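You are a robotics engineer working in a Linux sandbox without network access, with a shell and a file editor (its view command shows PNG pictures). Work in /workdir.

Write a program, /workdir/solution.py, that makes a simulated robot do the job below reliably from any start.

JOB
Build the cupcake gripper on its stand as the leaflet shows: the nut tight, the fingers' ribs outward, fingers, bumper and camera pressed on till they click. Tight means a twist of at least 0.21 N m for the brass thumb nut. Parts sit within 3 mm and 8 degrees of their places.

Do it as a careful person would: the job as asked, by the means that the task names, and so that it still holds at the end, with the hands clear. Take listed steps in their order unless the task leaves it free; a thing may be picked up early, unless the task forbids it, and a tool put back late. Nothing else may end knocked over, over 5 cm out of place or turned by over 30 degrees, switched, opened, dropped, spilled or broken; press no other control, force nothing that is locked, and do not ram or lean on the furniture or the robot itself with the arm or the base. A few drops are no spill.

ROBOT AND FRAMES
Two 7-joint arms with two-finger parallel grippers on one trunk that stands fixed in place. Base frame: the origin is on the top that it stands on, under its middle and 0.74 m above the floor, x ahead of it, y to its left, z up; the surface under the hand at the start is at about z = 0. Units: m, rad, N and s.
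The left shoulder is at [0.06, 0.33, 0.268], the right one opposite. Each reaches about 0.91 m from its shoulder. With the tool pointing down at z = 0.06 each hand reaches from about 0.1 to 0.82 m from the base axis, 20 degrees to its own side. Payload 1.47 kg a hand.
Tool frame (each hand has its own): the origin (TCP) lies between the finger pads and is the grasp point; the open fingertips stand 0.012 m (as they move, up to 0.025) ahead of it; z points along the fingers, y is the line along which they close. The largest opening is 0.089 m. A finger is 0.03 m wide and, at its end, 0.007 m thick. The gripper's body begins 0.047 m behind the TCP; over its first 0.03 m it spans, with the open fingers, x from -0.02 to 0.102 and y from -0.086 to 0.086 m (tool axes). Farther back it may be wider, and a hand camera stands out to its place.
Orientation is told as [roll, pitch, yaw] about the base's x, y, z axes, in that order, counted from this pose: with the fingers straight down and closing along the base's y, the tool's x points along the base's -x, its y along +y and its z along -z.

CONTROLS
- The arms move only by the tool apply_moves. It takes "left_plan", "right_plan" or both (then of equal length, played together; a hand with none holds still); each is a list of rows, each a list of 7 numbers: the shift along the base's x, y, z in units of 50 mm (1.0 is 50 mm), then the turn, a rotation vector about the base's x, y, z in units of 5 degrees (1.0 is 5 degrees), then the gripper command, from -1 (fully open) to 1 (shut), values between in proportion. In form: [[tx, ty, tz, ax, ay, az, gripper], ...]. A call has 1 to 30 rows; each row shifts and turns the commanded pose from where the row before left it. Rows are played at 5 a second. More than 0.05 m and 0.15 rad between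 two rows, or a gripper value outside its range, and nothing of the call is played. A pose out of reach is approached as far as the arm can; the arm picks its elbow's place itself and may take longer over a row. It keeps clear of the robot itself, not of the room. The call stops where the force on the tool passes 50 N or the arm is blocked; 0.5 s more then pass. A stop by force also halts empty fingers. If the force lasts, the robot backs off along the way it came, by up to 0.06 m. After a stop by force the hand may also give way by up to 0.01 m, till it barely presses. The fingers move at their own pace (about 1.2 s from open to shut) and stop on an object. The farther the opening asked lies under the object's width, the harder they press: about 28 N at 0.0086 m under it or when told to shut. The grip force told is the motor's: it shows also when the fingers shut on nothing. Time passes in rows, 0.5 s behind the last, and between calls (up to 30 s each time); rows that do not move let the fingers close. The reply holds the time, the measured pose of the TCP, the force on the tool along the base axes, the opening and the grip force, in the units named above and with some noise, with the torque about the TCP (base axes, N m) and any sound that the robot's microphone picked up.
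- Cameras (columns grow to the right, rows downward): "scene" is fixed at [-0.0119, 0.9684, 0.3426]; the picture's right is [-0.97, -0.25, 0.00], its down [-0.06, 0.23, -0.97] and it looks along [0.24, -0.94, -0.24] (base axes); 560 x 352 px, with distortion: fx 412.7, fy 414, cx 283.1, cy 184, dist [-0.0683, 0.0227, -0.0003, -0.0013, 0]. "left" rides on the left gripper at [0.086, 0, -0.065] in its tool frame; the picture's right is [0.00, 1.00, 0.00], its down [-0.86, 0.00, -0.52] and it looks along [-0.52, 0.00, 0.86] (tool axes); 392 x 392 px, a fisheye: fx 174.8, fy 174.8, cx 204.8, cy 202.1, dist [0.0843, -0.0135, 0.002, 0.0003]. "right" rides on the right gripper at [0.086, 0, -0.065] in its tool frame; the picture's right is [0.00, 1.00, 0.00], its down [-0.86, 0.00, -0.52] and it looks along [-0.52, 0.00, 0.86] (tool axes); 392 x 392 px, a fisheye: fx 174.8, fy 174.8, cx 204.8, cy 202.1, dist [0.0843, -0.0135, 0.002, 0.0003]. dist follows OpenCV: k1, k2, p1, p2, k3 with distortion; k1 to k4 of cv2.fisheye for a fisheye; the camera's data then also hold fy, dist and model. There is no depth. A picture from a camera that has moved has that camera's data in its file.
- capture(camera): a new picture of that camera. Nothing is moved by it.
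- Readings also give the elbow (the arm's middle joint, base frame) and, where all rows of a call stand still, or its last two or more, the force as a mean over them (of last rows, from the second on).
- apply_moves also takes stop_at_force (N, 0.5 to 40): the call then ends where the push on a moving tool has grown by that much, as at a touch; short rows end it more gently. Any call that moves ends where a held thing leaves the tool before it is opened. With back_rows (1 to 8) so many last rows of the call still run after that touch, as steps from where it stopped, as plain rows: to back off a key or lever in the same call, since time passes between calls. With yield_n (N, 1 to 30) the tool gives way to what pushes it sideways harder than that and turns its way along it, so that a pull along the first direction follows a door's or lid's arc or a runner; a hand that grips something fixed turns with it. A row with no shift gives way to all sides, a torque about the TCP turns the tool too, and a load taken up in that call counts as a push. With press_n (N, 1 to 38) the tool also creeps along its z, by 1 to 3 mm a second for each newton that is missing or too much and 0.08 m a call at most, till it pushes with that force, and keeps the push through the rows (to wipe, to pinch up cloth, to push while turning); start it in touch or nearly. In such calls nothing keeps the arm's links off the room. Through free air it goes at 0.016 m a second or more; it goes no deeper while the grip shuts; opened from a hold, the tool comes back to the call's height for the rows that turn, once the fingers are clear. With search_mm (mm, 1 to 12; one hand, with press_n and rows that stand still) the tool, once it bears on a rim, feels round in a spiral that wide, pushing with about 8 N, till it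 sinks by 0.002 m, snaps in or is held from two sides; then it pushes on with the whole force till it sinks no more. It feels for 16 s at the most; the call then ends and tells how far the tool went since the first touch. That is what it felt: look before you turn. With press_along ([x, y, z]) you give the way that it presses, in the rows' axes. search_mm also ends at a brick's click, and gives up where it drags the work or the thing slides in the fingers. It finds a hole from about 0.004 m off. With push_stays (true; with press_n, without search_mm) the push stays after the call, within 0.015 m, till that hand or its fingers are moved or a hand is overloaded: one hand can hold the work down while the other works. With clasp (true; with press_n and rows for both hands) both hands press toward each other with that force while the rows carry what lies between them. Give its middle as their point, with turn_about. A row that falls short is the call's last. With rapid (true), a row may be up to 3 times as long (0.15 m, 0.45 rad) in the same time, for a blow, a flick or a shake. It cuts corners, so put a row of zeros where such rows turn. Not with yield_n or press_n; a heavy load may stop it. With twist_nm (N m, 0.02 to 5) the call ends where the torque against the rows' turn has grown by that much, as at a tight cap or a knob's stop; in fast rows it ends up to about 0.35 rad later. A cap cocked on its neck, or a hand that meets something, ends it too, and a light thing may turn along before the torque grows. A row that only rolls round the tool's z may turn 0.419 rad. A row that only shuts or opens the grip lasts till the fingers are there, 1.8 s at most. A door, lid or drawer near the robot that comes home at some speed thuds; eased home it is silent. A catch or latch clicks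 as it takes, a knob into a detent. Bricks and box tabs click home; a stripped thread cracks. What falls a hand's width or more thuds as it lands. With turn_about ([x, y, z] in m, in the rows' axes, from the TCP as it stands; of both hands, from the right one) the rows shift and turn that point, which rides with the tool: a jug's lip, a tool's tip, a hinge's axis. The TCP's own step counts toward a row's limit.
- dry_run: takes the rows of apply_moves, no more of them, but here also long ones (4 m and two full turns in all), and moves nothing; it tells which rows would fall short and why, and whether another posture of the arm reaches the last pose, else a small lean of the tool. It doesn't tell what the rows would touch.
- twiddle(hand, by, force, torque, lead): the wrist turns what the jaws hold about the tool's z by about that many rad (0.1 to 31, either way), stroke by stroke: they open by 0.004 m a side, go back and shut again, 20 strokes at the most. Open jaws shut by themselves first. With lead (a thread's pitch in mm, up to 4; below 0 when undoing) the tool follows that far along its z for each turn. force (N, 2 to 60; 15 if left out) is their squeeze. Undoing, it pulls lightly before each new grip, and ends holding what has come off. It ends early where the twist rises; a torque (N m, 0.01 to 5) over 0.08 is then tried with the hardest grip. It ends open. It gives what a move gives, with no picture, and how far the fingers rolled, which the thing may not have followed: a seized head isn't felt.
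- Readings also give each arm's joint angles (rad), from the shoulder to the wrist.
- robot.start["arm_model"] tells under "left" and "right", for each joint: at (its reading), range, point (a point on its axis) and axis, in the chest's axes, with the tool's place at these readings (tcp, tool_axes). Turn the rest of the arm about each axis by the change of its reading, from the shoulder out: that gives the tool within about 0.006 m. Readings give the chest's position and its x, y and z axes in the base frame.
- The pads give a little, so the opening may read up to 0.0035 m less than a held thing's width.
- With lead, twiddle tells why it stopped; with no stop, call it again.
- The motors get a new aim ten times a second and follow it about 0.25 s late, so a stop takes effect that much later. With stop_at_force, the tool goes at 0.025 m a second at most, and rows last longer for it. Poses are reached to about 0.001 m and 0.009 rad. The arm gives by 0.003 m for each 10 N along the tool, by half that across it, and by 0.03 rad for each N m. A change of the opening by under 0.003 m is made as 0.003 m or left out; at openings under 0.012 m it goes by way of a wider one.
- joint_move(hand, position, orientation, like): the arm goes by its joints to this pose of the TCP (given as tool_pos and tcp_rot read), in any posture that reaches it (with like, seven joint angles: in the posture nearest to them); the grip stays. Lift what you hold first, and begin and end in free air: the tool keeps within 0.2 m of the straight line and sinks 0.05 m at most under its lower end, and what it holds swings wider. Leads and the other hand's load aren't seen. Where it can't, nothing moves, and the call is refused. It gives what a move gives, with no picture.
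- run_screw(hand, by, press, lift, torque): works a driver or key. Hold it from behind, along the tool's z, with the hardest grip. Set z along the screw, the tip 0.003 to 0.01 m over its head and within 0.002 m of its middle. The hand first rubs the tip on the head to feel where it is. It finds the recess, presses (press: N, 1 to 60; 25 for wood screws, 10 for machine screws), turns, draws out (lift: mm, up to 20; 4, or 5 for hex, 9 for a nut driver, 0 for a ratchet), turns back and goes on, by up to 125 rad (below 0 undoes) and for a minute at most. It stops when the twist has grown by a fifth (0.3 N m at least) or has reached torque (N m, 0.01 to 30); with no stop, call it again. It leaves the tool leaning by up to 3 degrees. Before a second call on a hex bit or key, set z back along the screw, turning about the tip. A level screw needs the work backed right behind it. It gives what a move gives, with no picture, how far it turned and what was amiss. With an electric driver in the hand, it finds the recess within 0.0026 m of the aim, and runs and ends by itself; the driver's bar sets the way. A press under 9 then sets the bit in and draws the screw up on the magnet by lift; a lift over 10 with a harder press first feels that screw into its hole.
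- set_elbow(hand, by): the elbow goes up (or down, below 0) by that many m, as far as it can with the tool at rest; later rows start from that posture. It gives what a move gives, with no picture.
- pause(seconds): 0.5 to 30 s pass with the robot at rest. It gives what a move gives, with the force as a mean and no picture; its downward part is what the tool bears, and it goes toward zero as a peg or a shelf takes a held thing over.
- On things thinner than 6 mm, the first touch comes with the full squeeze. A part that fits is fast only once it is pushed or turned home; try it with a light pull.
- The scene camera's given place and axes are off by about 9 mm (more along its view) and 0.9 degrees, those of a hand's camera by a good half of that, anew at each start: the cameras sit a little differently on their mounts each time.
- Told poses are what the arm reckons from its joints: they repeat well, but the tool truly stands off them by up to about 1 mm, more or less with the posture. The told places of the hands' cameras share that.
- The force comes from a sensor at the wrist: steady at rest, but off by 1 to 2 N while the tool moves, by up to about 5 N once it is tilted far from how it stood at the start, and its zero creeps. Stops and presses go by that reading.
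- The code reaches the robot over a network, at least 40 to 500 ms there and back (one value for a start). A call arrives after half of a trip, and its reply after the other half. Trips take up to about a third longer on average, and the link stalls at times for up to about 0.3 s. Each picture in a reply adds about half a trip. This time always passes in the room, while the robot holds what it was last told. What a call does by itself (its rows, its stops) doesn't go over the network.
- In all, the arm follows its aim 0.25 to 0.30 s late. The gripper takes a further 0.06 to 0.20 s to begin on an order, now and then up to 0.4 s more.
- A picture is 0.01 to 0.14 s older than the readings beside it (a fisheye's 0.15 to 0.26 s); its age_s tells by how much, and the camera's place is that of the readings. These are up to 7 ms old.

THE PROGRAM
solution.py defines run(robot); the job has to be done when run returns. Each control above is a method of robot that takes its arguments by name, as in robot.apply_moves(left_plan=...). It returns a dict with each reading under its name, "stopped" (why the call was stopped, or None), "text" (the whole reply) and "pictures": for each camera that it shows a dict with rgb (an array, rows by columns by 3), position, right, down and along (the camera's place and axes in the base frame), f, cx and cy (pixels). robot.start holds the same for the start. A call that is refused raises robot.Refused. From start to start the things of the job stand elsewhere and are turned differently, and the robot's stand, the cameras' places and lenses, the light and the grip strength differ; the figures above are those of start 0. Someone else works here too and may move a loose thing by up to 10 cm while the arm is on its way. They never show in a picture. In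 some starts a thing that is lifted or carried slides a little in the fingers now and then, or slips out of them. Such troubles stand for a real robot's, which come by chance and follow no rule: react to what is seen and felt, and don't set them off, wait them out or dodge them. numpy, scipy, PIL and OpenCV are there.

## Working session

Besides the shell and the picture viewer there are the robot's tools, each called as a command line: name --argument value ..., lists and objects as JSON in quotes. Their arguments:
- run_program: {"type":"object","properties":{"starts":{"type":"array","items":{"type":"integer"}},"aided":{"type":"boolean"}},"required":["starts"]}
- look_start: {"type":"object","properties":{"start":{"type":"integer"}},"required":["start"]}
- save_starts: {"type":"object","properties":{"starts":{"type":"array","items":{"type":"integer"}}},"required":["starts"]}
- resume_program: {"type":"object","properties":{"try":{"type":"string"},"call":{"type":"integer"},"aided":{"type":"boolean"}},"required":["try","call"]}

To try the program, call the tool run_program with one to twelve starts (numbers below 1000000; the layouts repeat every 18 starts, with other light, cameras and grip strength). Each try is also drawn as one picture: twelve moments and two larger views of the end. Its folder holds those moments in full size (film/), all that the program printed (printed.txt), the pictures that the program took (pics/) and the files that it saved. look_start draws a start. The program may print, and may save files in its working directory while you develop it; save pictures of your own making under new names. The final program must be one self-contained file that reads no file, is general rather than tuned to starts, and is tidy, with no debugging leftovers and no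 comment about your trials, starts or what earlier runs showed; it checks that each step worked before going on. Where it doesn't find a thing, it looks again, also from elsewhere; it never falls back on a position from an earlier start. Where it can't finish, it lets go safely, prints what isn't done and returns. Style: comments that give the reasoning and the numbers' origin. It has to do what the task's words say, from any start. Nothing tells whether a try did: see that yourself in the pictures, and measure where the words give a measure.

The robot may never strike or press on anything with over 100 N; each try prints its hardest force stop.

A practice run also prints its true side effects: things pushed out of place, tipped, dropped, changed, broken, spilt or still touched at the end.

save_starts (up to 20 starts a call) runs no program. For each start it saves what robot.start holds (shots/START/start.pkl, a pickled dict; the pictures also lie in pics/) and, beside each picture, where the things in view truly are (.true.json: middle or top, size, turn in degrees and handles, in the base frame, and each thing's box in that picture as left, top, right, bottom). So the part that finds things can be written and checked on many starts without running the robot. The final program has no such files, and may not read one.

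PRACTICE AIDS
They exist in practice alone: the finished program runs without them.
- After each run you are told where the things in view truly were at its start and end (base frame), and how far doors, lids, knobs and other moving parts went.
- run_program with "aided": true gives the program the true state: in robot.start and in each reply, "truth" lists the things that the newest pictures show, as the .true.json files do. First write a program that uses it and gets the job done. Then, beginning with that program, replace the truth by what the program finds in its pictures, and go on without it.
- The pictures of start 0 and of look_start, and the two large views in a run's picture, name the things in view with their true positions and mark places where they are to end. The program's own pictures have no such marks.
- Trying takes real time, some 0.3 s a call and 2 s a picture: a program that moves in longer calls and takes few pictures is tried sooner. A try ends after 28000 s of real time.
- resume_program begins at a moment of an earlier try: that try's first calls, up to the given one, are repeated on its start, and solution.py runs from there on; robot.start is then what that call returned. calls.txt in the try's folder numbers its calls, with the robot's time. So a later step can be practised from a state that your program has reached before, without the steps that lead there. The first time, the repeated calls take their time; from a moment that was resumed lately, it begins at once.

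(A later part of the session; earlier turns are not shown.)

```bash
cd /workdir; cat src/80_job.py
```

```text
# --------------------------------------------------------------------------
# The job
# --------------------------------------------------------------------------

TOUCH = 5           # N; the wrist's reading wanders by 1 to 2 N while the tool moves
TIGHT = 0.30        # N m; 0.21 is asked, and the wrist's reading has some hundredths of noise
NUT_SEAT = 96 * MM  # the disc's top
PITCH = 1.25        # mm, of the M8 stud


class Job:
    def __init__(self, robot):
        self.robot, self.body, self.scene = robot, Body(robot), Scene()
        self.held = None        # (hand, part, pinch, grip)
        self.failed = []        # (hand, tool pose) that turned out not to work
        self.viewed = []        # (hand, tool pose) of the looks of one search
        # An idle arm waits high up, turned so far to its own side that its shoulder's housing is out of the way.
        self.rest = {hand: np.array([arm.azimuth(arm.shoulder + turn(side * 135 * DEG * EZ) @ EX), *IDLE_POSTURE, 0.0])
                     for (hand, arm), side in zip(self.body.arms.items(), (1, -1))}
        self.parked = {hand: self.body.balls(other, self.rest[other]) for hand, other in zip(HANDS, HANDS[::-1])}
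        self.active = None      # the hand that is at work
        self.last_visit = None  # by which the latest part was put on
        self.tight = False

    # ---- getting about

    def room(self, hand):
        body, other = self.body, HANDS[1 - HANDS.index(hand)]
        load = None
        if self.held and self.held[0] == hand:
            load = carried(inverse(self.held[3]), self.held[1].kind.skin)
        return Room(body.arms[hand], self.scene.things(), body.width(hand), load, body.balls(other, body.joints(other)))

    def travel(self, hand, posture):
        if abs(self.body.joints(hand) - posture).max() < 0.01:
            return
        room, way = self.room(hand), [self.body.joints(hand)]
        onward = room.route(way[-1], posture)
        if onward is None:
            way = room.way_out(way[-1])
            onward = room.route(way[-1], posture)
        if onward is None:
            raise Retry(f'the {hand} arm has no free way')
        for stop in [*way[1:], *onward[1:]]:
            stopped = self.body.swing(hand, stop)
            if stopped:
                raise Retry(f'the {hand} arm stopped on its way: {stopped}')

    def park(self, hand):
        if abs(self.body.joints(hand) - self.rest[hand])[:6].max() > 0.1:
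            self.travel(hand, np.r_[self.rest[hand][:6], np.clip(self.body.joints(hand)[6], -2.5, 2.5)])

    def bring(self, hand, posture):
        """One arm works at a time; the other makes way first."""
        self.park(HANDS[1 - HANDS.index(hand)])
        self.active = hand
        try:
            self.travel(hand, posture)
        except Retry:
            self.failed.append((hand, self.body.arms[hand].chain(posture)[0][0]))
            raise

    # ---- looking

    def view(self, hand):
        view = self.body.view(hand)
        if self.held:
            view.own.append(Thing(self.held[1].shape, self.body.tool(self.held[0]) @ inverse(self.held[3])))
        return view

    def look(self, hand):
        view = self.view(hand)
        self.scene.find_board(view)
        self.scene.update(view, self.held and self.held[1].kind)
        return view

    def lookout(self, hand, target, distance, yaw, lean=0.0):
        """A posture in which a hand's camera has a free sight of a target, and its cost; or None."""
        arm = self.body.arms[hand]
        outward = unit((target - arm.shoulder) * (1, 1, 0))
        rot = turn(lean * np.cross(outward, EZ)) @ turn(yaw * EZ) @ FINGERS_DOWN
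        # The fingers begin 38 degrees to one side of the tool's axis, the lens ends 30 to the other.
        eye = target + distance * rot @ unit((0.15, 0, -1))
        tool = frame(rot, eye - rot @ CAMERA_AT)
        room = Room(arm, self.scene.things(), OPEN, None, self.parked[hand])
        line = np.linspace(target + 0.06 * unit(eye - target), eye, 25)
        tall = [t for t in room.things if t is not self.scene.stand and t.shape.radius > 0.12]
        if has_failed(self.failed + self.viewed, hand, tool) or room.hand_gaps(tool[None])[0] < 0.03 \
                or gaps(line[None], 0, tall, table=False)[0] < 0.015:
            return None
        q = arm.postures(tool)[:6]
        q = q[room.body_gaps(q) > 0.02] if len(q) else q
        if not len(q):
            return None
        way = np.linalg.norm((q[0] - self.body.joints(hand)) * (1, 1, 1, 1, 0.5, 0.5, 0.2))
        return q[0], arm.strain(q[0]) + 0.5 * way + (hand != self.active)

    def look_at(self, target, distance):
        """Looks at a place from the handiest side that it hasn't lately been looked at from."""
        for lean in np.array([0, 25, -25, 45]) * DEG:
            options = [(*found, hand) for hand in HANDS for yaw in np.arange(0, 360, 45) * DEG
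                       for found in [self.lookout(hand, target, distance, yaw, lean)] if found]
            for posture, _, hand in sorted(options, key=lambda option: option[1])[:3]:
                try:
                    self.bring(hand, posture)
                except Retry:
                    continue
                self.body.set_jaws(hand, max(self.body.asked[hand], 0.06))
                self.viewed.append((hand, self.body.tool(hand)))
                return self.look(hand)
        return None

    def find_stand(self):
        """Finds the stand and the leaflet, and calibrates both hand cameras on the stand's plate."""
        body, scene = self.body, self.scene
        views = [body.view(hand, self.robot.start['pictures'][hand]) for hand in HANDS]
        for centre in self.plate_places(views):
            scene.stand = Thing(Shape(rod(110, (0, 125), 'metal')), flat(*centre[:2], 0))
            scene.leaflet = find_leaflet(views, scene.stand)
            results = []
            for hand in HANDS:
                results.append(self.calibrate_hand(hand, centre, views))
                if results[-1] is None:
                    break
            else:
                break
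        else:
            raise GiveUp('the stand was not found')
        places = [plate[:3, 3] for _, plate, _ in results]
        for hand, (correction, _, _), place in zip(HANDS, results, places):
            body.correction[hand], body.bias[hand] = correction, place - np.mean(places, axis=0)
        views = [body.corrected(view) for view in views]
        scene.stand = Thing(STAND, shifted(bracket_side(*results[0][1:]), -body.bias[HANDS[0]]))
        scene.leaflet = find_leaflet(views, scene.stand) or scene.leaflet
        for view in views:
            scene.find_board(view)
        for view in sorted(views, key=lambda v: v.eye[2]):
            scene.update(view)

    def plate_places(self, views):
        """Likely places of the plate, the best first; when they run out, the table is viewed anew from high up."""
        tried = []
        for target in (None, (0.35, 0), (0.35, 0.3), (0.35, -0.3), (0.6, 0)):
            if target is not None:
                self.scene.stand = None
                options = [(found[0], hand) for hand in HANDS for yaw in np.arange(0, 360, 90) * DEG
                           for found in [self.lookout(hand, np.array([*target, 0]), 0.48, yaw)] if found]
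                for posture, hand in options[:1]:
                    self.bring(hand, posture)
                    views.append(self.view(hand))
            for _, place in sorted((g for view in views for g in plate_guesses(view)), key=lambda g: -g[0]):
                if all(np.linalg.norm(place - other) > 0.06 for other in tried):
                    tried.append(place)
                    yield place

    def calibrate_hand(self, hand, centre, views):
        """Views the plate from all round till the camera's error is known."""
        own = []
        for offset, distance in ((0, 0.24), (30, 0.27), (15, 0.31)):
            # The plate lies to the picture's left and right in turn: in views that only
            # circle it, a roll of the camera looks just like a turn of the plate.
            aims = [(centre + (-1) ** n * 0.055 * turn(yaw * EZ) @ EY, yaw)
                    for n, yaw in enumerate(np.arange(offset, 360, 60) * DEG)]
            found = [self.lookout(hand, aim, distance, yaw) or self.lookout(hand, aim, distance, yaw, 20 * DEG)
                     for aim, yaw in aims]
            postures = sorted((f[0] for f in found if f), key=lambda q: q[6])
            for posture in postures[::1 if self.body.joints(hand)[6] < 0 else -1]:
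                try:
                    self.bring(hand, posture)
                except Retry:
                    continue
                own.append(self.view(hand))
                views.append(own[-1])
                self.scene.leaflet = self.scene.leaflet or find_leaflet(views, self.scene.stand)
            result = calibrate(own, centre)
            if result or not any(hole_grid(hole_spots(view, centre)) for view in own):
                return result
        return None

    def search(self, enough, near, distances=(0.4, 0.28)):
        """Looks over the parts of the table that haven't been seen, near a place first, till
        `enough` holds; then once more over all of it from lower down."""
        scene = self.scene
        from_shoulder = np.min([np.linalg.norm((CELLS - arm.shoulder)[..., :2], axis=-1) for arm in self.body.arms.values()], axis=0)
        worth = np.exp(-np.linalg.norm((CELLS - near)[..., :2], axis=-1) / 0.3) * (from_shoulder < 0.9) * scene.in_range(CELLS)
        for distance in distances:
            if distance != distances[0]:        # what is sought may have been taken for something else from afar
                scene.parts = [p for p in scene.parts if p.fitted or p.seen_from < CLOSE]
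            for _ in range(25):
                if enough():
                    return True
                # Parts lie on the table, so only cells within 0.2 m of some that are known to be of it count.
                wanted = ~scene.seen & (scene.clearance() > 0.015) & ndimage.binary_dilation(scene.bare, iterations=10)
                if not (wanted * worth).any():
                    break
                target = CELLS[np.unravel_index((wanted * blurred(wanted * worth, 4)).argmax(), wanted.shape)]
                self.look_at(target, distance)
                scene.seen |= np.linalg.norm(CELLS - target, axis=-1) < 0.07
            scene.seen[:] = False
        return enough()

    def search_tops(self, enough):
        """Looks on the board, and on the plate from all round, to see in under the hub."""
        for top, size in self.scene.tops()[::-1]:
            around = (0.11, 45) if size[2] == PLATE_TOP else (0.06, 180)
            for angle in np.arange(0, 360, around[1]) * DEG:
                view = not enough() and self.look_at(carried(top, around[0] * turn(angle * EZ) @ EX)[0], 0.22)
                if view:
                    self.scene.discover_raised(view, top, size)
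        return enough()

    def search_everywhere(self, enough, near):
        return self.search(enough, near) or self.search_tops(enough)

    # ---- taking and leaving

    def seats(self, step):
        """The frames in which the step's part may end."""
        name, stand = step.kind.name, self.scene.stand.pose
        hub = next((p.pose for p in self.scene.of_kind(KINDS['hub'], fitted=True)), stand @ flat(0, 0, 45 * DEG))
        quarters = [flat(*hub[:2, 3], yaw_of(hub) + k * 90 * DEG, step.seat) for k in range(4)]
        if name == 'hub':
            return quarters
        if name in ('mount', 'finger'):     # their x axes point outward: tongues in, ribs out
            taken = [p.pose[:3, 3] for p in self.scene.of_kind(step.kind, fitted=True)]
            slots = [q @ flat(SLOT_RADIUS, 0, 0) for q in quarters]
            return [s for s in slots if all(np.linalg.norm(s[:3, 3] - t) > 0.02 for t in taken)]
        return [stand @ flat(PEG_RADIUS * (name == 'camera'), 0, k * 30 * DEG, step.seat) for k in range(12)]

    def planner(self, part):
        return Planner(self.body.arms, self.parked, self.scene.things(part), self.scene.stand,
                       self.scene.free_spots(part), self.failed)

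    def choose(self, step):
        """The next part of a step, seen from close by, and its next move."""
        scene, passed_over = self.scene, []
        self.viewed.clear()

        def candidates():
            return [p for p in scene.of_kind(step.kind, fitted=False) if p not in passed_over]
        while candidates() or (not passed_over and self.search_everywhere(candidates, scene.stand.middle)):
            part = min(candidates(), key=lambda p: np.linalg.norm(p.middle - scene.stand.pose[:3, 3]) - p.handled)
            for _ in range(3):      # where no move is found, something may have been seen wrongly
                for distance in (0.2, 0.24):
                    if part in scene.parts and part.seen_from > CLOSE:
                        self.look_at(part.middle, distance)
                move = part in scene.parts and self.planner(part).next_move(part, step, self.seats(step))
                if move:
                    return part, move
                part.seen_from = 1
                scene.forget_doubtful(part)
            if part in scene.parts:
                passed_over.append(part)
        for part in passed_over:        # such as one that has bounced to the end of the arms' reach
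            move = part in scene.parts and self.planner(part).rough_move(part, step, self.seats(step))
            if move:
                return part, move
        if passed_over and self.failed:
            self.failed.clear()
            raise Retry(f'no untried grip is left for the {step.kind.name}')
        raise GiveUp(f'no {step.kind.name} was found' + (' that a hand can take' if passed_over else ''))

    def take(self, part, move):
        body, visit, hand = self.body, move.take, move.take.hand
        planned = part.pose
        self.bring(hand, visit.first)
        body.set_jaws(hand, visit.opening)
        part.seen_from = max(part.seen_from, CLOSE)     # the look just before the grip always counts
        self.look(hand)
        if part not in self.scene.parts or part.apart(planned) > 4 * MM:
            raise Retry(f'the {part.kind.name} is not where it was')
        way_in, way_out = ([part.pose @ inverse(planned) @ pose for pose in way] for way in (visit.way_in, visit.way_out))
        if self.room(hand).hand_gaps(through(way_in, 5 * MM)).min() < 0.3 * MM:
            raise Retry(f'there is less room at the {part.kind.name} than it seemed')
        try:
            self.approach(hand, way_in)
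            # The jaws centre the part between them; along the pads it stays where it is.
            offset = (inverse(part.pose @ move.grip) @ body.tool(hand))[:3, 3] * (1, 0, 1)
            body.set_jaws(hand, move.pinch.shut)
            if not self.holds(hand, move.pinch):
                self.failed.append((hand, visit.tool))
                raise Retry(f'the jaws shut to {body.width(hand) / MM:.1f} mm on the {part.kind.name}')
        except Retry:
            part.seen_from, part.handled, part.sights = 1, True, []
            part.misses += 1
            if body.width(hand) < 4 * MM or part.misses > 2:        # it may not be there at all: it has to be found anew
                self.scene.parts.remove(part)
            body.set_jaws(hand, visit.opening)
            body.move(hand, *way_in[-2::-1])
            self.look(hand)
            raise
        self.scene.parts.remove(part)
        part.handled, part.sights = True, []
        self.held = hand, part, move.pinch, move.grip @ frame(pos=offset)
        for pose in way_out[1:]:
            body.move(hand, pose)
            self.check_held()

    def approach(self, hand, way):
        """Goes along a way, ready to stop at a touch; the last 12 mm from a settled pose, and slowly."""
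        body, end = self.body, way[-1]
        short = shifted(end, 0.012 * unit(way[-2][:3, 3] - end[:3, 3]))
        stopped = any(body.move(hand, pose, stop_at_force=TOUCH) for pose in way[1:-1]) \
            or body.settle(hand, short, stop_at_force=TOUCH) or body.settle(hand, end, step=3 * MM, stop_at_force=TOUCH)
        if body.off(hand, end) > 2.5 * MM:
            self.failed.append((hand, end))
            raise Retry('the hand touched something on its way in' if stopped else 'the arm fell short')

    def holds(self, hand, pinch):
        """The pads give, so the opening reads up to 5 mm less than the part's width."""
        return not self.is_empty(hand) and pinch.reads - 6 * MM < self.body.width(hand) < pinch.width + 3 * MM

    def is_empty(self, hand):
        """The gentlest grip, along a finger, reads 6 N; jaws that shut on nothing show force too."""
        return self.body.width(hand) < 4 * MM or self.body.squeeze(hand) < 3

    def check_held(self):
        hand, part, pinch, _ = self.held
        if not self.holds(hand, pinch):
            raise Retry(f'the {part.kind.name} is no longer held as it was')

    def check_slide(self):
        """A part may sit so far along the pads that the hand couldn't feel its way to the hole.
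        The hand's camera shows that, but for a part as black as the jaws. So that a misleading
        picture can't go on for ever, each alarm has to be clearer than the last."""
        hand, part, pinch, grip = self.held
        tool = self.body.tool(hand)
        pose = tool @ inverse(grip)
        sight = Sight(self.body.view(hand), Thing(part.shape, pose).middle, part.shape.radius + 0.025,
                      part.kind.paints, self.scene.things(), level=1)
        if 'black' in part.kind.paints or sight.agreement(part.shape, pose)[1] < 0.15:
            return
        seen = refine([sight], part.shape, pose, np.r_[tool[:3, 0], 0, 0, 0][None])[0]
        slide = np.linalg.norm(seen[:3, 3] - pose[:3, 3])
        if slide > (7 + 4 * part.slides) * MM and sight.agreement(part.shape, seen)[0] > 0.85:
            part.slides += 1
            self.held = hand, part, pinch, inverse(seen) @ tool
            raise Retry(f'the {part.kind.name} has slid by {slide / MM:.0f} mm in the jaws')

    def let_go(self, visit, pose):
        """Opens the jaws on a part that now has that pose, and backs off."""
        hand, part, _, _ = self.held
        self.body.set_jaws(hand, visit.opening)
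        self.held, part.pose = None, pose
        self.scene.parts.append(part)
        self.body.move(hand, shifted(self.body.tool(hand), visit.way_out[-1][:3, 3] - visit.tool[:3, 3]))

    def set_down(self, visit, goal):
        """Puts the held part on the table, if a look shows the place still free."""
        body, (hand, part, _, grip) = self.body, self.held
        tool = goal @ grip
        self.bring(hand, visit.first)
        self.look(hand)
        room = self.room(hand)
        if self.is_empty(hand):
            raise Retry(f'the {part.kind.name} has slipped out')
        if gaps(carried(through(visit.way_in), room.points), room.radii, room.things, table=False).min() < 0:
            raise Retry(f'the place for the {part.kind.name} is taken')
        if not body.move(hand, shifted(tool, 8 * MM * EZ), stop_at_force=TOUCH):
            body.move(hand, shifted(tool, -3 * MM * EZ), step=1.5 * MM, stop_at_force=3)
        self.let_go(visit, shifted(goal, (body.tool(hand) - tool)[:3, 3] * (1, 1, 0)))
        part.seen_from = 0.2
        self.look(hand)

    # ---- fitting

    def put_on(self, step, move):
        """Brings the held part into its place, and sees that it stays there."""
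        body, (hand, part, _, grip) = self.body, self.held
        tool, seat = move.goal @ grip, shifted(move.goal, (step.seat - step.depth) * EZ)
        self.bring(hand, move.leave.first)
        try:
            self.check_held()
            body.settle(hand, shifted(tool, (step.rim - step.depth + 8 * MM) * EZ), stop_at_force=TOUCH)
            self.check_slide()
            self.push_home(step, tool)
            if part.kind.name == 'mount':
                self.centre_hub(hand)
            self.let_go(move.leave, seat)
        except Retry:
            body.move(hand, shifted(body.tool(hand), (move.leave.way_in[0] - body.tool(hand))[2, 3] * EZ))
            if step.clicks or not self.is_empty(hand):
                raise
            # A loose fit that leaves the jaws right over its place may well have slid into it.
            body.set_jaws(hand, move.leave.opening)
            if not self.scene.shows_seated(part.kind, seat, body.view(hand)):
                raise
            self.held, part.pose = None, seat
            self.scene.parts.append(part)
        part.fitted, self.last_visit = True, move.leave
        self.inspect(part, self.look(hand))

    def push_home(self, step, tool):
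        """Lowers the held part till it bears. A light push gets it past a chamfer; if that won't
        do, the hand feels round for the hole. A part that clicks is then pushed ever harder."""
        body, hand = self.body, self.held[0]
        feels = [dict(press_n=8), dict(press_n=step.press, search_mm=3), dict(press_n=step.press, search_mm=5)]
        pushes = [dict(press_n=step.press + more) for more in (0, 5, 10)] if step.clicks else []
        body.clicked = False
        body.move(hand, shifted(tool, -MM * EZ), step=2.5 * MM, stop_at_force=4)
        while True:
            if step.clicks and body.clicked:
                return
            down = self.height_left(tool) < 5 * MM      # every rim is 8 mm or more above the depth
            if down and not step.clicks:
                return
            left = pushes if down else feels or pushes
            if not left:
                break
            body.play(hand, np.zeros((6, 6)), press_along=[0, 0, -1], **left.pop(0))
        if step.clicks:     # no click was heard; if it holds against a light pull, it is home all the same
            home = down and body.move(hand, shifted(body.tool(hand), 4 * MM * EZ), step=MM, stop_at_force=TOUCH)
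        else:               # these rims are 13 mm up or more: below that, the part just hangs low in the jaws
            home = self.height_left(tool) < 10 * MM
        if not home:
            raise Retry(f'the {step.kind.name} did not go home')

    def height_left(self, tool):
        """How far the hand still is above the pose that puts its part home."""
        self.check_held()
        off = (self.body.tool(self.held[0]) - tool)[:3, 3]
        if np.linalg.norm(off[:2]) > 8 * MM or off[2] < -6 * MM:
            raise Retry(f'the {self.held[1].kind.name} slid off its place')
        return off[2]

    def centre_hub(self, hand):
        """Feeling for a slot may drag the hub to the end of its play, which is 2.5 mm at the
        mounts. The hand leads it back to the middle by the mount that it still holds."""
        axis, tool = self.scene.stand.pose, self.body.tool(hand)
        x, y, _ = (inverse(axis) @ tool)[:3, 3]
        play, askew = wrap(np.array([np.arctan2(y, x), yaw_of(inverse(axis) @ tool)]) - 45 * DEG, 90 * DEG)
        if abs(play) > 1.2 * DEG:
            place = (axis @ flat(0, 0, -play) @ inverse(axis) @ tool)[:3, 3]
            self.body.move(hand, frame(turn(-askew * EZ) @ tool[:3, :3], place), step=MM, stop_at_force=TOUCH)

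    def inspect(self, part, view):
        """Checks by eye that a fitted part is in its place; if in doubt, from two more sides."""
        for others_left in (2, 1, 0):
            if view is None or self.scene.shows_fitted(part, view):
                return
            view = self.look_at(part.middle, 0.2) if others_left else None
        self.scene.parts.remove(part)
        self.find_lost(part.middle)
        raise Retry(f'the {part.kind.name} did not stay in its place')

    def tighten(self):
        """Runs the nut down with the hand that put it on, and then tries its twist."""
        body, visit, hand = self.body, self.last_visit, self.last_visit.hand
        nut = self.scene.of_kind(KINDS['nut'], fitted=True)[0]
        if body.off(hand, visit.way_out[-1]) > 0.02:
            self.bring(hand, visit.last)
        for _ in range(4):
            # The fingertips end 4 mm above the nut's underside, clear of the disc.
            grip = frame(turn(yaw_of(frame(body.tool(hand)[:3, :3] @ FINGERS_DOWN)) * EZ) @ FINGERS_DOWN,
                         nut.pose[:3, 3] + (4 * MM + tip_ahead(0.029)) * EZ)
            body.set_jaws(hand, 0.044)
            self.approach(hand, [shifted(grip, 0.05 * EZ), grip])
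            for _ in range(4):      # the nut is put on 7 mm above its seat: six turns
                if body.call('twiddle', hand=hand, by=12, force=15, torque=TIGHT, lead=PITCH):
                    break
                nut.pose[2, 3] = max(NUT_SEAT, nut.pose[2, 3] - 12 / (2 * np.pi) * PITCH * MM)
            # On a corner of the nut the pads roll off; the next round then takes it by its flats.
            body.set_jaws(hand, 0)
            resists = body.play(hand, [np.r_[0, 0, 0, -1.5 * DEG * EZ]] * 10, twist_nm=TIGHT - 0.04)
            body.set_jaws(hand, 0.044)
            body.move(hand, shifted(body.tool(hand), 0.07 * EZ))
            if resists and nut.pose[2, 3] < NUT_SEAT + 3 * MM:        # else it has jammed on its way
                self.inspect(nut, self.look(hand))
                self.tight = True
                return
        raise GiveUp('the nut did not get tight')

    # ---- mishaps

    def find_lost(self, place):
        """Looks for a part that fell, till it is found: it would be in the way otherwise."""
        self.scene.seen[:] = False
        self.viewed.clear()
        self.look_at(place * (1, 1, 0), 0.3)
        self.search_everywhere(lambda: not self.scene.missing(), place)

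    def recover(self):
        """After a mishap: puts down what is still held, or finds what has slipped out."""
        if not self.held:
            return
        body, (hand, part, pinch, grip) = self.body, self.held
        rest = part.kind.rest_of(body.tool(hand) @ inverse(grip))
        places = self.planner(part).places(hand, part.kind, pinch, grip, rest, body.joints(hand))
        for _ in range(12):
            if self.is_empty(hand):
                place, self.held = body.tool(hand)[:3, 3], None
                body.move(hand, shifted(body.tool(hand), 0.06 * EZ), stop_at_force=TOUCH)
                body.set_jaws(hand, 0.06)
                return self.find_lost(place)
            try:
                return self.set_down(*next(places))
            except Retry:
                continue
            except StopIteration:
                break
        self.lower_load()
        self.find_lost(body.tool(hand)[:3, 3])

    def lower_load(self):
        """Lowers the held part where it is till it bears, and lets go."""
        body, hand = self.body, self.held[0]
        start, self.held = body.tool(hand), None
        body.move(hand, shifted(start, -start[2, 3] * EZ), stop_at_force=3)
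        body.set_jaws(hand, min(OPEN, body.width(hand) + 0.02))
        body.move(hand, start)

    def fit(self, step):
        """Gets one part of a step into its place."""
        troubles = 0
        for _ in range(30):
            move = None
            try:
                part, move = self.choose(step)
                self.take(part, move)
                if move.final:
                    return self.put_on(step, move)
                self.set_down(move.leave, move.goal)
            except Retry as trouble:
                print(f'Trying again: {trouble}.')
                troubles += 1
                if move and troubles > 2:       # by now the grip itself may be what brings it about
                    self.failed.append((move.take.hand, move.take.tool))
                self.recover()
        raise GiveUp(f'the {step.kind.name} would not go into its place')

    def survey(self):
        self.find_stand()
        self.search(lambda: not self.scene.missing(), self.scene.stand.middle, [0.4])

    def assemble(self):
        """Takes the leaflet's steps in their order, as far as they aren't done."""
        for step in STEPS:
            while not self.scene.all_fitted(step.kind):
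                self.fit(step)
            if step.kind.name == 'nut' and not self.tight:
                self.tighten()

    def look_over(self):
        """A last look at the parts that stand out, in case later work has knocked one off."""
        self.viewed.clear()
        parts = [part for name in ('bumper', 'finger') for part in self.scene.of_kind(KINDS[name], fitted=True)]
        view = self.look_at(parts[0].middle, 0.22)
        for part in parts:
            self.inspect(part, view)

    def build(self):
        self.survey()
        for _ in range(4):
            try:
                self.assemble()
                return self.look_over()
            except Retry as trouble:
                print(f'Trying again: {trouble}.')
        raise GiveUp('the gripper would not stay together')

    def clear_hands(self):
        """Lets go of whatever is still held, and takes both arms away."""
        if self.held:
            self.lower_load()
        for hand in HANDS:
            try:
                self.park(hand)
            except Retry as trouble:
                print(f'The hand stays where it is: {trouble}.')

    def left_to_do(self):
        counts = {step.kind.name: step.kind.count - len(self.scene.of_kind(step.kind, fitted=True)) for step in STEPS}
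        return [f'fit {count} x {name}' for name, count in counts.items() if count] + ['tighten the nut'] * (not self.tight)


def run(robot):
    job = Job(robot)
    try:
        job.build()
        print('The gripper is built.')
    except (GiveUp, Retry, robot.Refused) as trouble:
        print(f'Not finished, since {trouble}. Left to do: {", ".join(job.left_to_do()) or "check the whole"}.')
    finally:
        job.clear_hands()
```

```bash
cd /workdir; cat src/45_scene.py; cat src/25_kinds.py
```

```text
# --------------------------------------------------------------------------
# What is known of the table
# --------------------------------------------------------------------------

CELL = 0.02
CELLS = np.stack(np.meshgrid(np.arange(-0.24, 1.0, CELL), np.arange(-0.8, 0.81, CELL), [0.0], indexing='ij'), -1)[:, :, 0]
SIGHT_RANGE = 0.6       # from farther off the nut is under 8 pixels wide
WORKPLACE = 0.62        # radius about the stand; beyond it are other tables, with other jobs' parts
SURE = 0.95             # an outline that matches less well may be the wrong way round
CLOSE = 0.27            # from nearer than this a part's place is good to 1 or 2 mm


def blobs(patch, painted, kind):
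    """The masks of the painted spots that aren't too small for a part of that kind."""
    labels, _ = ndimage.label(ndimage.binary_opening(painted))
    areas = np.bincount(labels.ravel())[1:] * patch.step ** 2
    return (labels == index + 1 for index in np.nonzero(areas > 0.15 * kind.shape.radius ** 2)[0])


class Scene:
    """The fixed things and the parts, kept up to date with every picture."""

    def __init__(self):
        self.stand = self.leaflet = self.board = None
        self.board_matches, self.board_votes = [], 0
        self.parts = []
        self.seen = np.zeros(CELLS.shape[:2], bool)     # searched for parts
        self.bare = np.zeros(CELLS.shape[:2], bool)     # seen to be table top

    def things(self, *without):
        fixed = [self.stand, self.board] + ([self.leaflet, Thing(BENCH, self.leaflet.pose)] if self.leaflet else [])
        return ROBOT_BODY + [t for t in fixed + self.parts if t and t not in without]

    def of_kind(self, kind, fitted=None):
        return [p for p in self.parts if p.kind is kind and fitted in (None, p.fitted)]

    def all_fitted(self, kind):
        return len(self.of_kind(kind, fitted=True)) == kind.count

    def missing(self):
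        return [kind for kind in KINDS.values() if len(self.of_kind(kind)) < kind.count]

    def in_range(self, points):
        return np.linalg.norm((points - self.stand.middle)[..., :2], axis=-1) < WORKPLACE

    def tops(self):
        """What a dropped part may land on, the plate and the board: (frame, half sizes and height)."""
        plate = self.stand.pose @ flat(0, 0, 45 * DEG), np.array([6 * HOLE_PITCH, 6 * HOLE_PITCH, PLATE_TOP])
        return [plate] + ([(self.board.pose, BOARD.corners.max(0))] if self.board else [])

    def level_at(self, points, inset=0.0):
        """The height of what lies under points: of the table, the plate or the board."""
        return np.max([size[2] * (abs(carried(inverse(top), points)[..., :2]) < size[:2] - inset).all(-1)
                       for top, size in self.tops()], axis=0)

    def update(self, view, in_hand=None):
        """A held part that has turned in the jaws looks like one more on the table, so its kind isn't sought."""
        for part in [p for p in self.parts if not p.fitted]:
            if self.all_fitted(part.kind) or not self.follow(part, view):
                self.parts.remove(part)
        self.discover(view, [kind for kind in KINDS.values() if kind is not in_hand and not self.all_fitted(kind)])

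    def find_board(self, view):
        """One match may be chance, or a slot off where the board is partly hidden. So the place
        counts that most views agree on, two at the least; five settle it."""
        if self.board_votes < 5:
            score, pose = board_match(view, self.things(self.board))
            if score > 0.55 and self.in_range(pose[:3, 3]):
                self.board_matches.append((score, pose))
                self.board_votes, _, pose = max(
                    ((sum(np.linalg.norm((other - pose)[:3, 3]) < 0.015 for _, other in self.board_matches), score, pose)
                     for score, pose in self.board_matches), key=lambda match: match[:2])
                self.board = Thing(BOARD, pose) if self.board_votes > 1 else None

    def forget_doubtful(self, part):
        """A shadow, or a finger's black foot, is now and then taken for a part. Those next to a
        part that overlap it or are one too many are forgotten; a near look finds real ones again."""
        for other in [p for p in self.parts if p is not part and not p.fitted]:
            gap = other.distance(carried(part.pose, part.kind.skin)).min()
            if gap < -2 * MM or (gap < 0.08 and len(self.of_kind(other.kind)) > other.kind.count):
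                self.parts.remove(other)

    def sight(self, view, kind, spot, without=None, level=0.0, around=0.03):
        half, others = kind.shape.radius + around, self.things(without)
        if level == PLATE_TOP and 'white' in kind.paints:
            return PlateSight(view, spot, half, others, self.tops()[0][0])
        return Sight(view, spot, half, kind.paints, others, level)

    def follow(self, part, view):
        """Corrects a part's pose by a view; False if that shows it isn't there."""
        kind, distance = part.kind, np.linalg.norm(part.middle - view.eye)
        if distance > SIGHT_RANGE or (part.middle - view.eye) @ view.pose[:3, 2] < 0.3 * distance:
            return True
        sight = self.sight(view, kind, part.middle, part, self.level_at(part.middle)[0])
        match, visible = sight.agreement(kind.shape, part.pose)
        if isinstance(sight, PlateSight) and part.seen_from <= CLOSE and (match > 0.65 or visible < 0.6):
            return True         # the holes are too far apart to tell more than that it is still there
        # A glint on something black can pass for a white part in shade, but not twice from near by.
        exposed = sight.agreement(kind.shape, part.pose, strict=True)[1]
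        if distance < CLOSE and not part.sights and visible < 0.5 * exposed > 0.25:
            return False
        distance /= min(1, visible + 0.3)       # a view of half of it is worth less
        if visible < 0.4 or distance > max(part.seen_from, 0.2):
            return visible * (0.45 - match) < 0.15      # the more of it shows, the better it has to match
        pose = refine([sight], kind.shape, part.pose, freedoms_of(kind, part.pose))[0]
        refined = sight.agreement(kind.shape, pose, strict=True)[0]
        if match < 0.6 or (refined > 0.88 and part.apart(pose) > 4 * MM):       # it has been moved
            part.sights = []
        # One picture can mislead: from afar, end-on, in shade or with a glint. So which way round
        # the part lies is decided anew, together with the best near picture so far.
        sights = [sight] + part.sights
        if refined < SURE or distance < 0.8 * part.seen_from:
            rests = {kind.rest_of(part.pose), *([] if part.handled else kind.usual)}
            pose = self.recognise(sights, kind, part.middle, sorted(rests))
        if pose is None:        # what was only made out from afar has to stand up to a near look
            return visible * (0.6 - match) < 0.15 and not distance < CLOSE < part.seen_from
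        part.pose, part.seen_from = kind.twin(pose, part.pose), distance
        if distance < CLOSE:
            part.sights = [max(sights, key=lambda s: s.agreement(kind.shape, pose)[0])]
        return True

    def follow_hub(self, view):
        """The hub has about 2 degrees of play on the stand, and all that is on it turns along."""
        riders, axis = [p for p in self.parts if p.fitted and p.kind.name != 'camera'], self.stand.pose
        whole = Shape(*[Piece(carried(inverse(axis) @ p.pose, piece.corners) / MM, piece.paint)
                        for p in riders for piece in p.shape.pieces])
        sight = Sight(view, riders[0].middle, 0.095, ['orange'], self.things(*riders), riders[0].pose[2, 3])
        pose = refine([sight], whole, axis)[0]
        play = yaw_of(inverse(axis) @ pose)
        if sight.agreement(whole, pose)[0] > 0.55 and abs(play) < 6 * DEG:
            for rider in riders:
                rider.pose = axis @ flat(0, 0, play) @ inverse(axis) @ rider.pose

    def shows_fitted(self, part, view):
        """False if a view shows that a fitted part isn't in its place."""
        self.follow_hub(view)
        sight = self.sight(view, part.kind, part.middle, part, level=part.pose[2, 3] + 0.012)
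        match, visible = sight.agreement(part.shape, part.pose)
        return match > 0.5 or visible < 0.2

    def shows_seated(self, kind, seat, view):
        """Whether a view plainly shows a part in a seat, and not on the rim 13 mm above it."""
        sight = self.sight(view, kind, Thing(kind.shape, seat).middle, level=seat[2, 3] + 0.012)
        (match, visible), (on_rim, _) = (sight.agreement(kind.shape, shifted(seat, z * EZ)) for z in (0, 13 * MM))
        return visible > 0.3 and match > max(0.7, on_rim)

    def recognise(self, sights, kind, spot, rests):
        """The pose of a part near a spot, or None; the first picture is the newest.
        Rests other than those given must fit clearly better."""
        pose, cost = identify(sights, kind, spot, rests)
        others = [r for r in range(len(kind.rests)) if r not in rests]
        near = np.linalg.norm(spot - sights[0].patch.view.eye) < CLOSE
        match = sights[0].agreement(kind.shape, pose, strict=True)[0]
        if others and match > 0.45 and (near or match < 0.7):
            other, other_cost = identify(sights, kind, spot, others)
            pose = other if other_cost < 0.7 * cost else pose
        pose = self.bedded(sights, kind, pose) if near else pose
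        match, visible = sights[0].agreement(kind.shape, pose, strict=True)
        return pose if match > 0.7 and visible > 0.45 else None

    def bedded(self, sights, kind, pose):
        """A part that lies partly over the board or the plate leans on its edge, with its centre
        of mass as low as can be. The edges' places are known to about 5 mm."""
        for _ in range(3):
            points, centre = carried(pose, kind.skin), carried(pose, kind.mass_centre)[0]
            lifts = self.level_at(points, 5 * MM) - points[:, 2]
            if abs(lifts.max()) < 4 * MM:
                break
            gains = np.column_stack([np.ones(len(points)), np.cross(points - centre, EZ)[:, :2]])
            rise, *tilt = linprog([1, 0, 0], -gains, -lifts, bounds=[(None, None), (-0.3, 0.3), (-0.3, 0.3)]).x
            pose = frame(turn([*tilt, 0]), centre + rise * EZ) @ shifted(pose, -centre)
            pose = refine(sights, kind.shape, pose, freedoms_of(kind, pose))[0]
        return pose

    def discover(self, view, kinds):
        """Looks for new parts: about as much paint as one or a few would show, with table around it."""
        patch, free = map_of(view, 12 * MM, view.eye[2] / 200, self.things())
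        points = patch.points(*np.indices(free.shape)[::-1])
        free &= (np.linalg.norm(points - view.eye, axis=-1) < SIGHT_RANGE) & self.in_range(points)
        table, blue = (patch.evidence(paint) > 0.5 for paint in ('table', 'blue'))
        self.note_cells(patch, free, table)
        for kind in kinds:
            for blob in blobs(patch, free & (patch.evidence(kind.paints[0]) > 0.5), kind):
                away = cv2.distanceTransform((~blob).astype(np.uint8), cv2.DIST_L2, 3) * patch.step
                around = free & (away > 6 * MM) & (away < 25 * MM)
                if blob.sum() * patch.step ** 2 > 10 * kind.shape.radius ** 2 or table[around].sum() < 0.5 * around.sum() + 5:
                    continue
                if kind.name == 'camera' and (free & blue)[away < 6 * MM].sum() > 0.1 * blob.sum():     # a finger's foot
                    continue
                spot = patch.points(*np.argwhere(blob & free).mean(0)[::-1]) if (blob & free).any() else None
                if spot is not None and self.admit(view, kind, spot):
                    free &= ~patch.cover(self.parts[-1:], 4 * MM)

    def discover_raised(self, view, top, size):
        """Looks for the missing parts on one of the tops, where it is near the camera."""
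        for kind in self.missing():
            whole = self.sight(view, kind, top[:3, 3], level=size[2], around=0.1)
            points = whole.patch.on_level(size[2] + 12 * MM)
            wanted = (self.level_at(points, -0.02) == size[2]) & (np.linalg.norm(points - view.eye, axis=-1) < CLOSE)
            for blob in blobs(whole.patch, wanted & ((whole.evidence * whole.free)[..., 0] > 0.7), kind):
                self.admit(view, kind, points[blob].mean(0), size[2])

    def admit(self, view, kind, spot, level=0.0):
        """Takes up a new part near a spot, if its outline fits and there is room for it."""
        rests = range(len(kind.rests)) if level else kind.usual
        pose = self.recognise([self.sight(view, kind, spot, level=level)], kind, spot, rests)
        if pose is None or gaps(carried(pose[None], kind.skin), 0, self.things(), table=False)[0] <= -8 * MM:
            return False
        self.parts.append(Part(kind, pose, max(np.linalg.norm(spot - view.eye), 0.2)))
        return True

    def note_cells(self, patch, free, table):
        cols, rows = np.round(patch.spots(CELLS.reshape(-1, 3) + 12 * MM * EZ)).astype(int).T
        inside = (np.minimum(cols, rows) >= 0) & (np.maximum(cols, rows) < patch.size)
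        whole = cv2.distanceTransform(free.astype(np.uint8), cv2.DIST_L2, 3) * patch.step > CELL / 2
        for cells, mask in ((self.seen, whole), (self.bare, free & table)):
            cells.ravel()[inside] |= mask[rows[inside], cols[inside]]

    def clearance(self, *without):
        """How far each cell is from the nearest thing, up to 0.13 m."""
        points = CELLS.reshape(-1, 1, 3) + 8 * MM * EZ
        return gaps(points, 0, self.things(*without), 0.13, table=False).reshape(CELLS.shape[:2])

    def free_spots(self, part):
        """Other places to set a part down: on the table, with room around them, near the stand.
        Those within 0.2 m of a column come last, since the robot's guard may keep a hand from them."""
        room = self.clearance(part)
        on_table = ndimage.binary_erosion(ndimage.binary_fill_holes(self.bare | (room < 0.04)), iterations=3)
        cramped = sum(np.linalg.norm(CELLS - column.pose[:3, 3], axis=-1) < 0.2 for column in ROBOT_BODY[1:])
        scores = room - 0.25 * np.linalg.norm(CELLS - self.stand.pose[:3, 3], axis=-1) - 0.3 * cramped
        good = on_table & (room > part.kind.shape.radius + 0.015) & (CELLS[..., 0] > 0.15) \
            & (np.linalg.norm(CELLS, axis=-1) < 0.65) & (np.linalg.norm(CELLS - part.middle, axis=-1) > 0.05)
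        spots = []
        for cell in CELLS[good][np.argsort(-scores[good])]:
            if len(spots) < 6 and all(np.linalg.norm(cell - spot) > 0.09 for spot in spots):
                spots.append(cell)
        return spots


class Pinch:
    """A way to take a part: the line that the jaws close along, a point on it between the
    pads, the width, and the half sizes of the patch of the part that the pads may bear on."""

    def __init__(self, axis, point, width, patch, reads=None, worth=1.0, wedged=False, shut=0):
        self.axis, self.point, self.width = unit(axis), np.array(point) * MM, width * MM
        self.reads = (reads or width) * MM      # the opening that is told while it is held
        self.worth, self.wedged, self.shut = worth, wedged, shut * MM       # shut: the opening to ask for
        across = unit(np.cross(self.axis, EZ)) if abs(self.axis[2]) < 0.9 else EX
        grid = np.array(list(itertools.product(np.linspace(-1, 1, 9), repeat=2))) * patch * MM
        self.patch = grid @ np.array([across, np.cross(across, self.axis)])


def round_pinches(height, width, half_length, reads=None):
    """Across a round part, every 15 degrees."""
    return [Pinch(turn(a * EZ) @ EY, (0, 0, height), width, (0.5, half_length), reads)
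            for a in np.arange(0, 180, 15) * DEG]


class Kind:
    """A kind of part. Its rests are the frames in which it can lie on a level top, the
    upright one first; `laid_out` are directions of it that may point down when it is laid out."""

    def __init__(self, name, count, shape, paints, period, laid_out, pinches):
        self.name, self.count, self.shape, self.paints = name, count, shape, paints
        self.period, self.pinches = period, pinches      # it looks the same turned by period; 0: round
        self.skin = shape.skin(5 * MM)
        weights = [p.hull.volume for p in shape.pieces]
        self.mass_centre = np.average([p.middle for p in shape.pieces], axis=0, weights=weights)
        self.rests = self.stable_frames()
        self.usual = [self.rest_of(frame(levelling(down))) for down in laid_out]

    def stable_frames(self):
        """A face of the hull is a rest where any tilt of up to 15 degrees lifts the centre of mass."""
        arms, downs = self.shape.corners - self.mass_centre, [-EZ]
        reversible = len({p.paint for p in self.shape.pieces}) == 1 and self.name != 'bumper'
        too_flat = self.shape.corners[:, 2].max() < self.shape.radius / 2       # to stay on its edge
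        tilts = np.array([turn(by * DEG * turn(a * EZ) @ EX) @ -EZ
                          for a in np.arange(0, 360, 10) * DEG for by in (0.5, 15)])
        for down in ConvexHull(arms).equations[:, :3]:
            if self.period == 0:
                down = np.array([np.hypot(down[0], down[1]), 0, down[2]])
                steady = abs(down[2]) < 0.01 or abs(down[2]) > 0.99
            else:
                steady = (arms @ (tilts @ levelling(down)).T).max(0).min() > (arms @ down).max()
            if steady and not too_flat and not (reversible and down[2] > 0.9) \
                    and max(down @ d for d in downs) < 0.98:
                downs.append(down)
        rots = [levelling(d) for d in downs]
        return [frame(r, (0, 0, -(self.shape.corners @ r[2]).min())) for r in rots]

    def rest_of(self, pose):
        downs = np.array([r[2, :3] for r in self.rests])
        if self.period == 0:
            return int(np.argmin(abs(downs[:, 2] - pose[2, 2])))
        return int(np.argmax(downs @ pose[2, :3]))

    def twin(self, pose, old):
        """Of the poses that look the same as one, the nearest to an older one."""
        angle = rotation_between(pose, old) @ pose[:3, 2]
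        return pose @ flat(0, 0, angle - (wrap(angle, self.period) if self.period else 0))

    def lying(self, rest, spot, yaw, level=0.0):
        """Its frame in a rest, with its middle over a spot."""
        pose = flat(0, 0, yaw, level) @ self.rests[rest]
        return shifted(pose, [*(spot[:2] - carried(pose, self.shape.middle)[0, :2]), 0])


KINDS = {k.name: k for k in (
    # Across a diagonal the pads wedge into the corners between the hub's arms and centre it.
    Kind('hub', 1, HUB, ['orange'], 90 * DEG, [-EZ],
         [Pinch((s, 1, 0), (0, 0, 7.5), 78, (15, 7.5), wedged=True) for s in (1, -1)]
         + [Pinch(turn(a * EZ) @ EY, turn(a * EZ) @ (46, 0, 7.5), 34, (15, 7.5), worth=0.6)
            for a in np.arange(4) * 90 * DEG]),
    Kind('mount', 4, MOUNT, ['white'], 360 * DEG, [-EZ],
         [Pinch(EY, (0, 0, 21), 23.5, (13, 8)), Pinch(EX, (0, 0, 34), 12, (4, 3.5), worth=0.4),
          Pinch(EX, (-2.75, 0, 18.5), 50.5, (4, 4), worth=0.5), Pinch(EZ, (0, 0, 19), 38, (6, 4), worth=0.6)]),
    Kind('disc', 1, DISC, ['red'], 0, [-EZ], round_pinches(4.5, 56, 4.5)),
    Kind('nut', 1, NUT, ['brass'], 0, [-EZ],
         round_pinches(11, 29.2, 5) + [Pinch(EZ, (0, 0, 8), 16, (7, 7), worth=0.7)]),
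    Kind('bumper', 1, BUMPER, ['green'], 0, [-EZ],
         round_pinches(8.5, 32, 8.5) + [Pinch(EZ, (0, 0, 8.5), 17, (10, 10), worth=0.7)]),
    # The fingers' rubber gives by 6 mm in the grip. Lengthwise a finger bends, so the jaws stop short.
    Kind('finger', 4, FINGER, ['blue', 'cool'], 360 * DEG, [EY, -EY],
         [Pinch(EY, (-3, 0, 42), 20, (8, 18), reads=14), Pinch(EX, (0, 0, 7), 24, (12, 6), reads=18),
          Pinch((1, 0, 0.12), (-3, 0, 34), 18, (10, 12), reads=12.5, worth=0.5),
          Pinch(EZ, (-8, 0, 38.5), 77.5, (4, 10), reads=66, worth=0.1, shut=64)]),
    Kind('camera', 1, CAMERA, ['black', 'grey'], 0, [EX],
         round_pinches(18.5, 24, 18) + [Pinch(EZ, (0, 0, 21.5), 43, (6, 6), worth=0.5)]))}


class Part(Thing):
    """A part of the job, as far as it is known."""

    def __init__(self, kind, pose, seen_from):
        super().__init__(kind.shape, pose)
        self.kind, self.seen_from = kind, seen_from      # how far off the camera was
        self.fitted = False
        self.handled = False        # then it may lie in any rest
        self.misses = 0             # how often a grip at it has failed
        self.slides = 0             # how often it was seen to have slid in the jaws
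        self.sights = []            # the best near picture of it where it lies, if there is one

    def apart(self, pose):
        """How far a corner of it would move at most, if it took another pose."""
        return np.linalg.norm(carried(self.pose, self.shape.corners) - carried(pose, self.shape.corners), axis=1).max()
```

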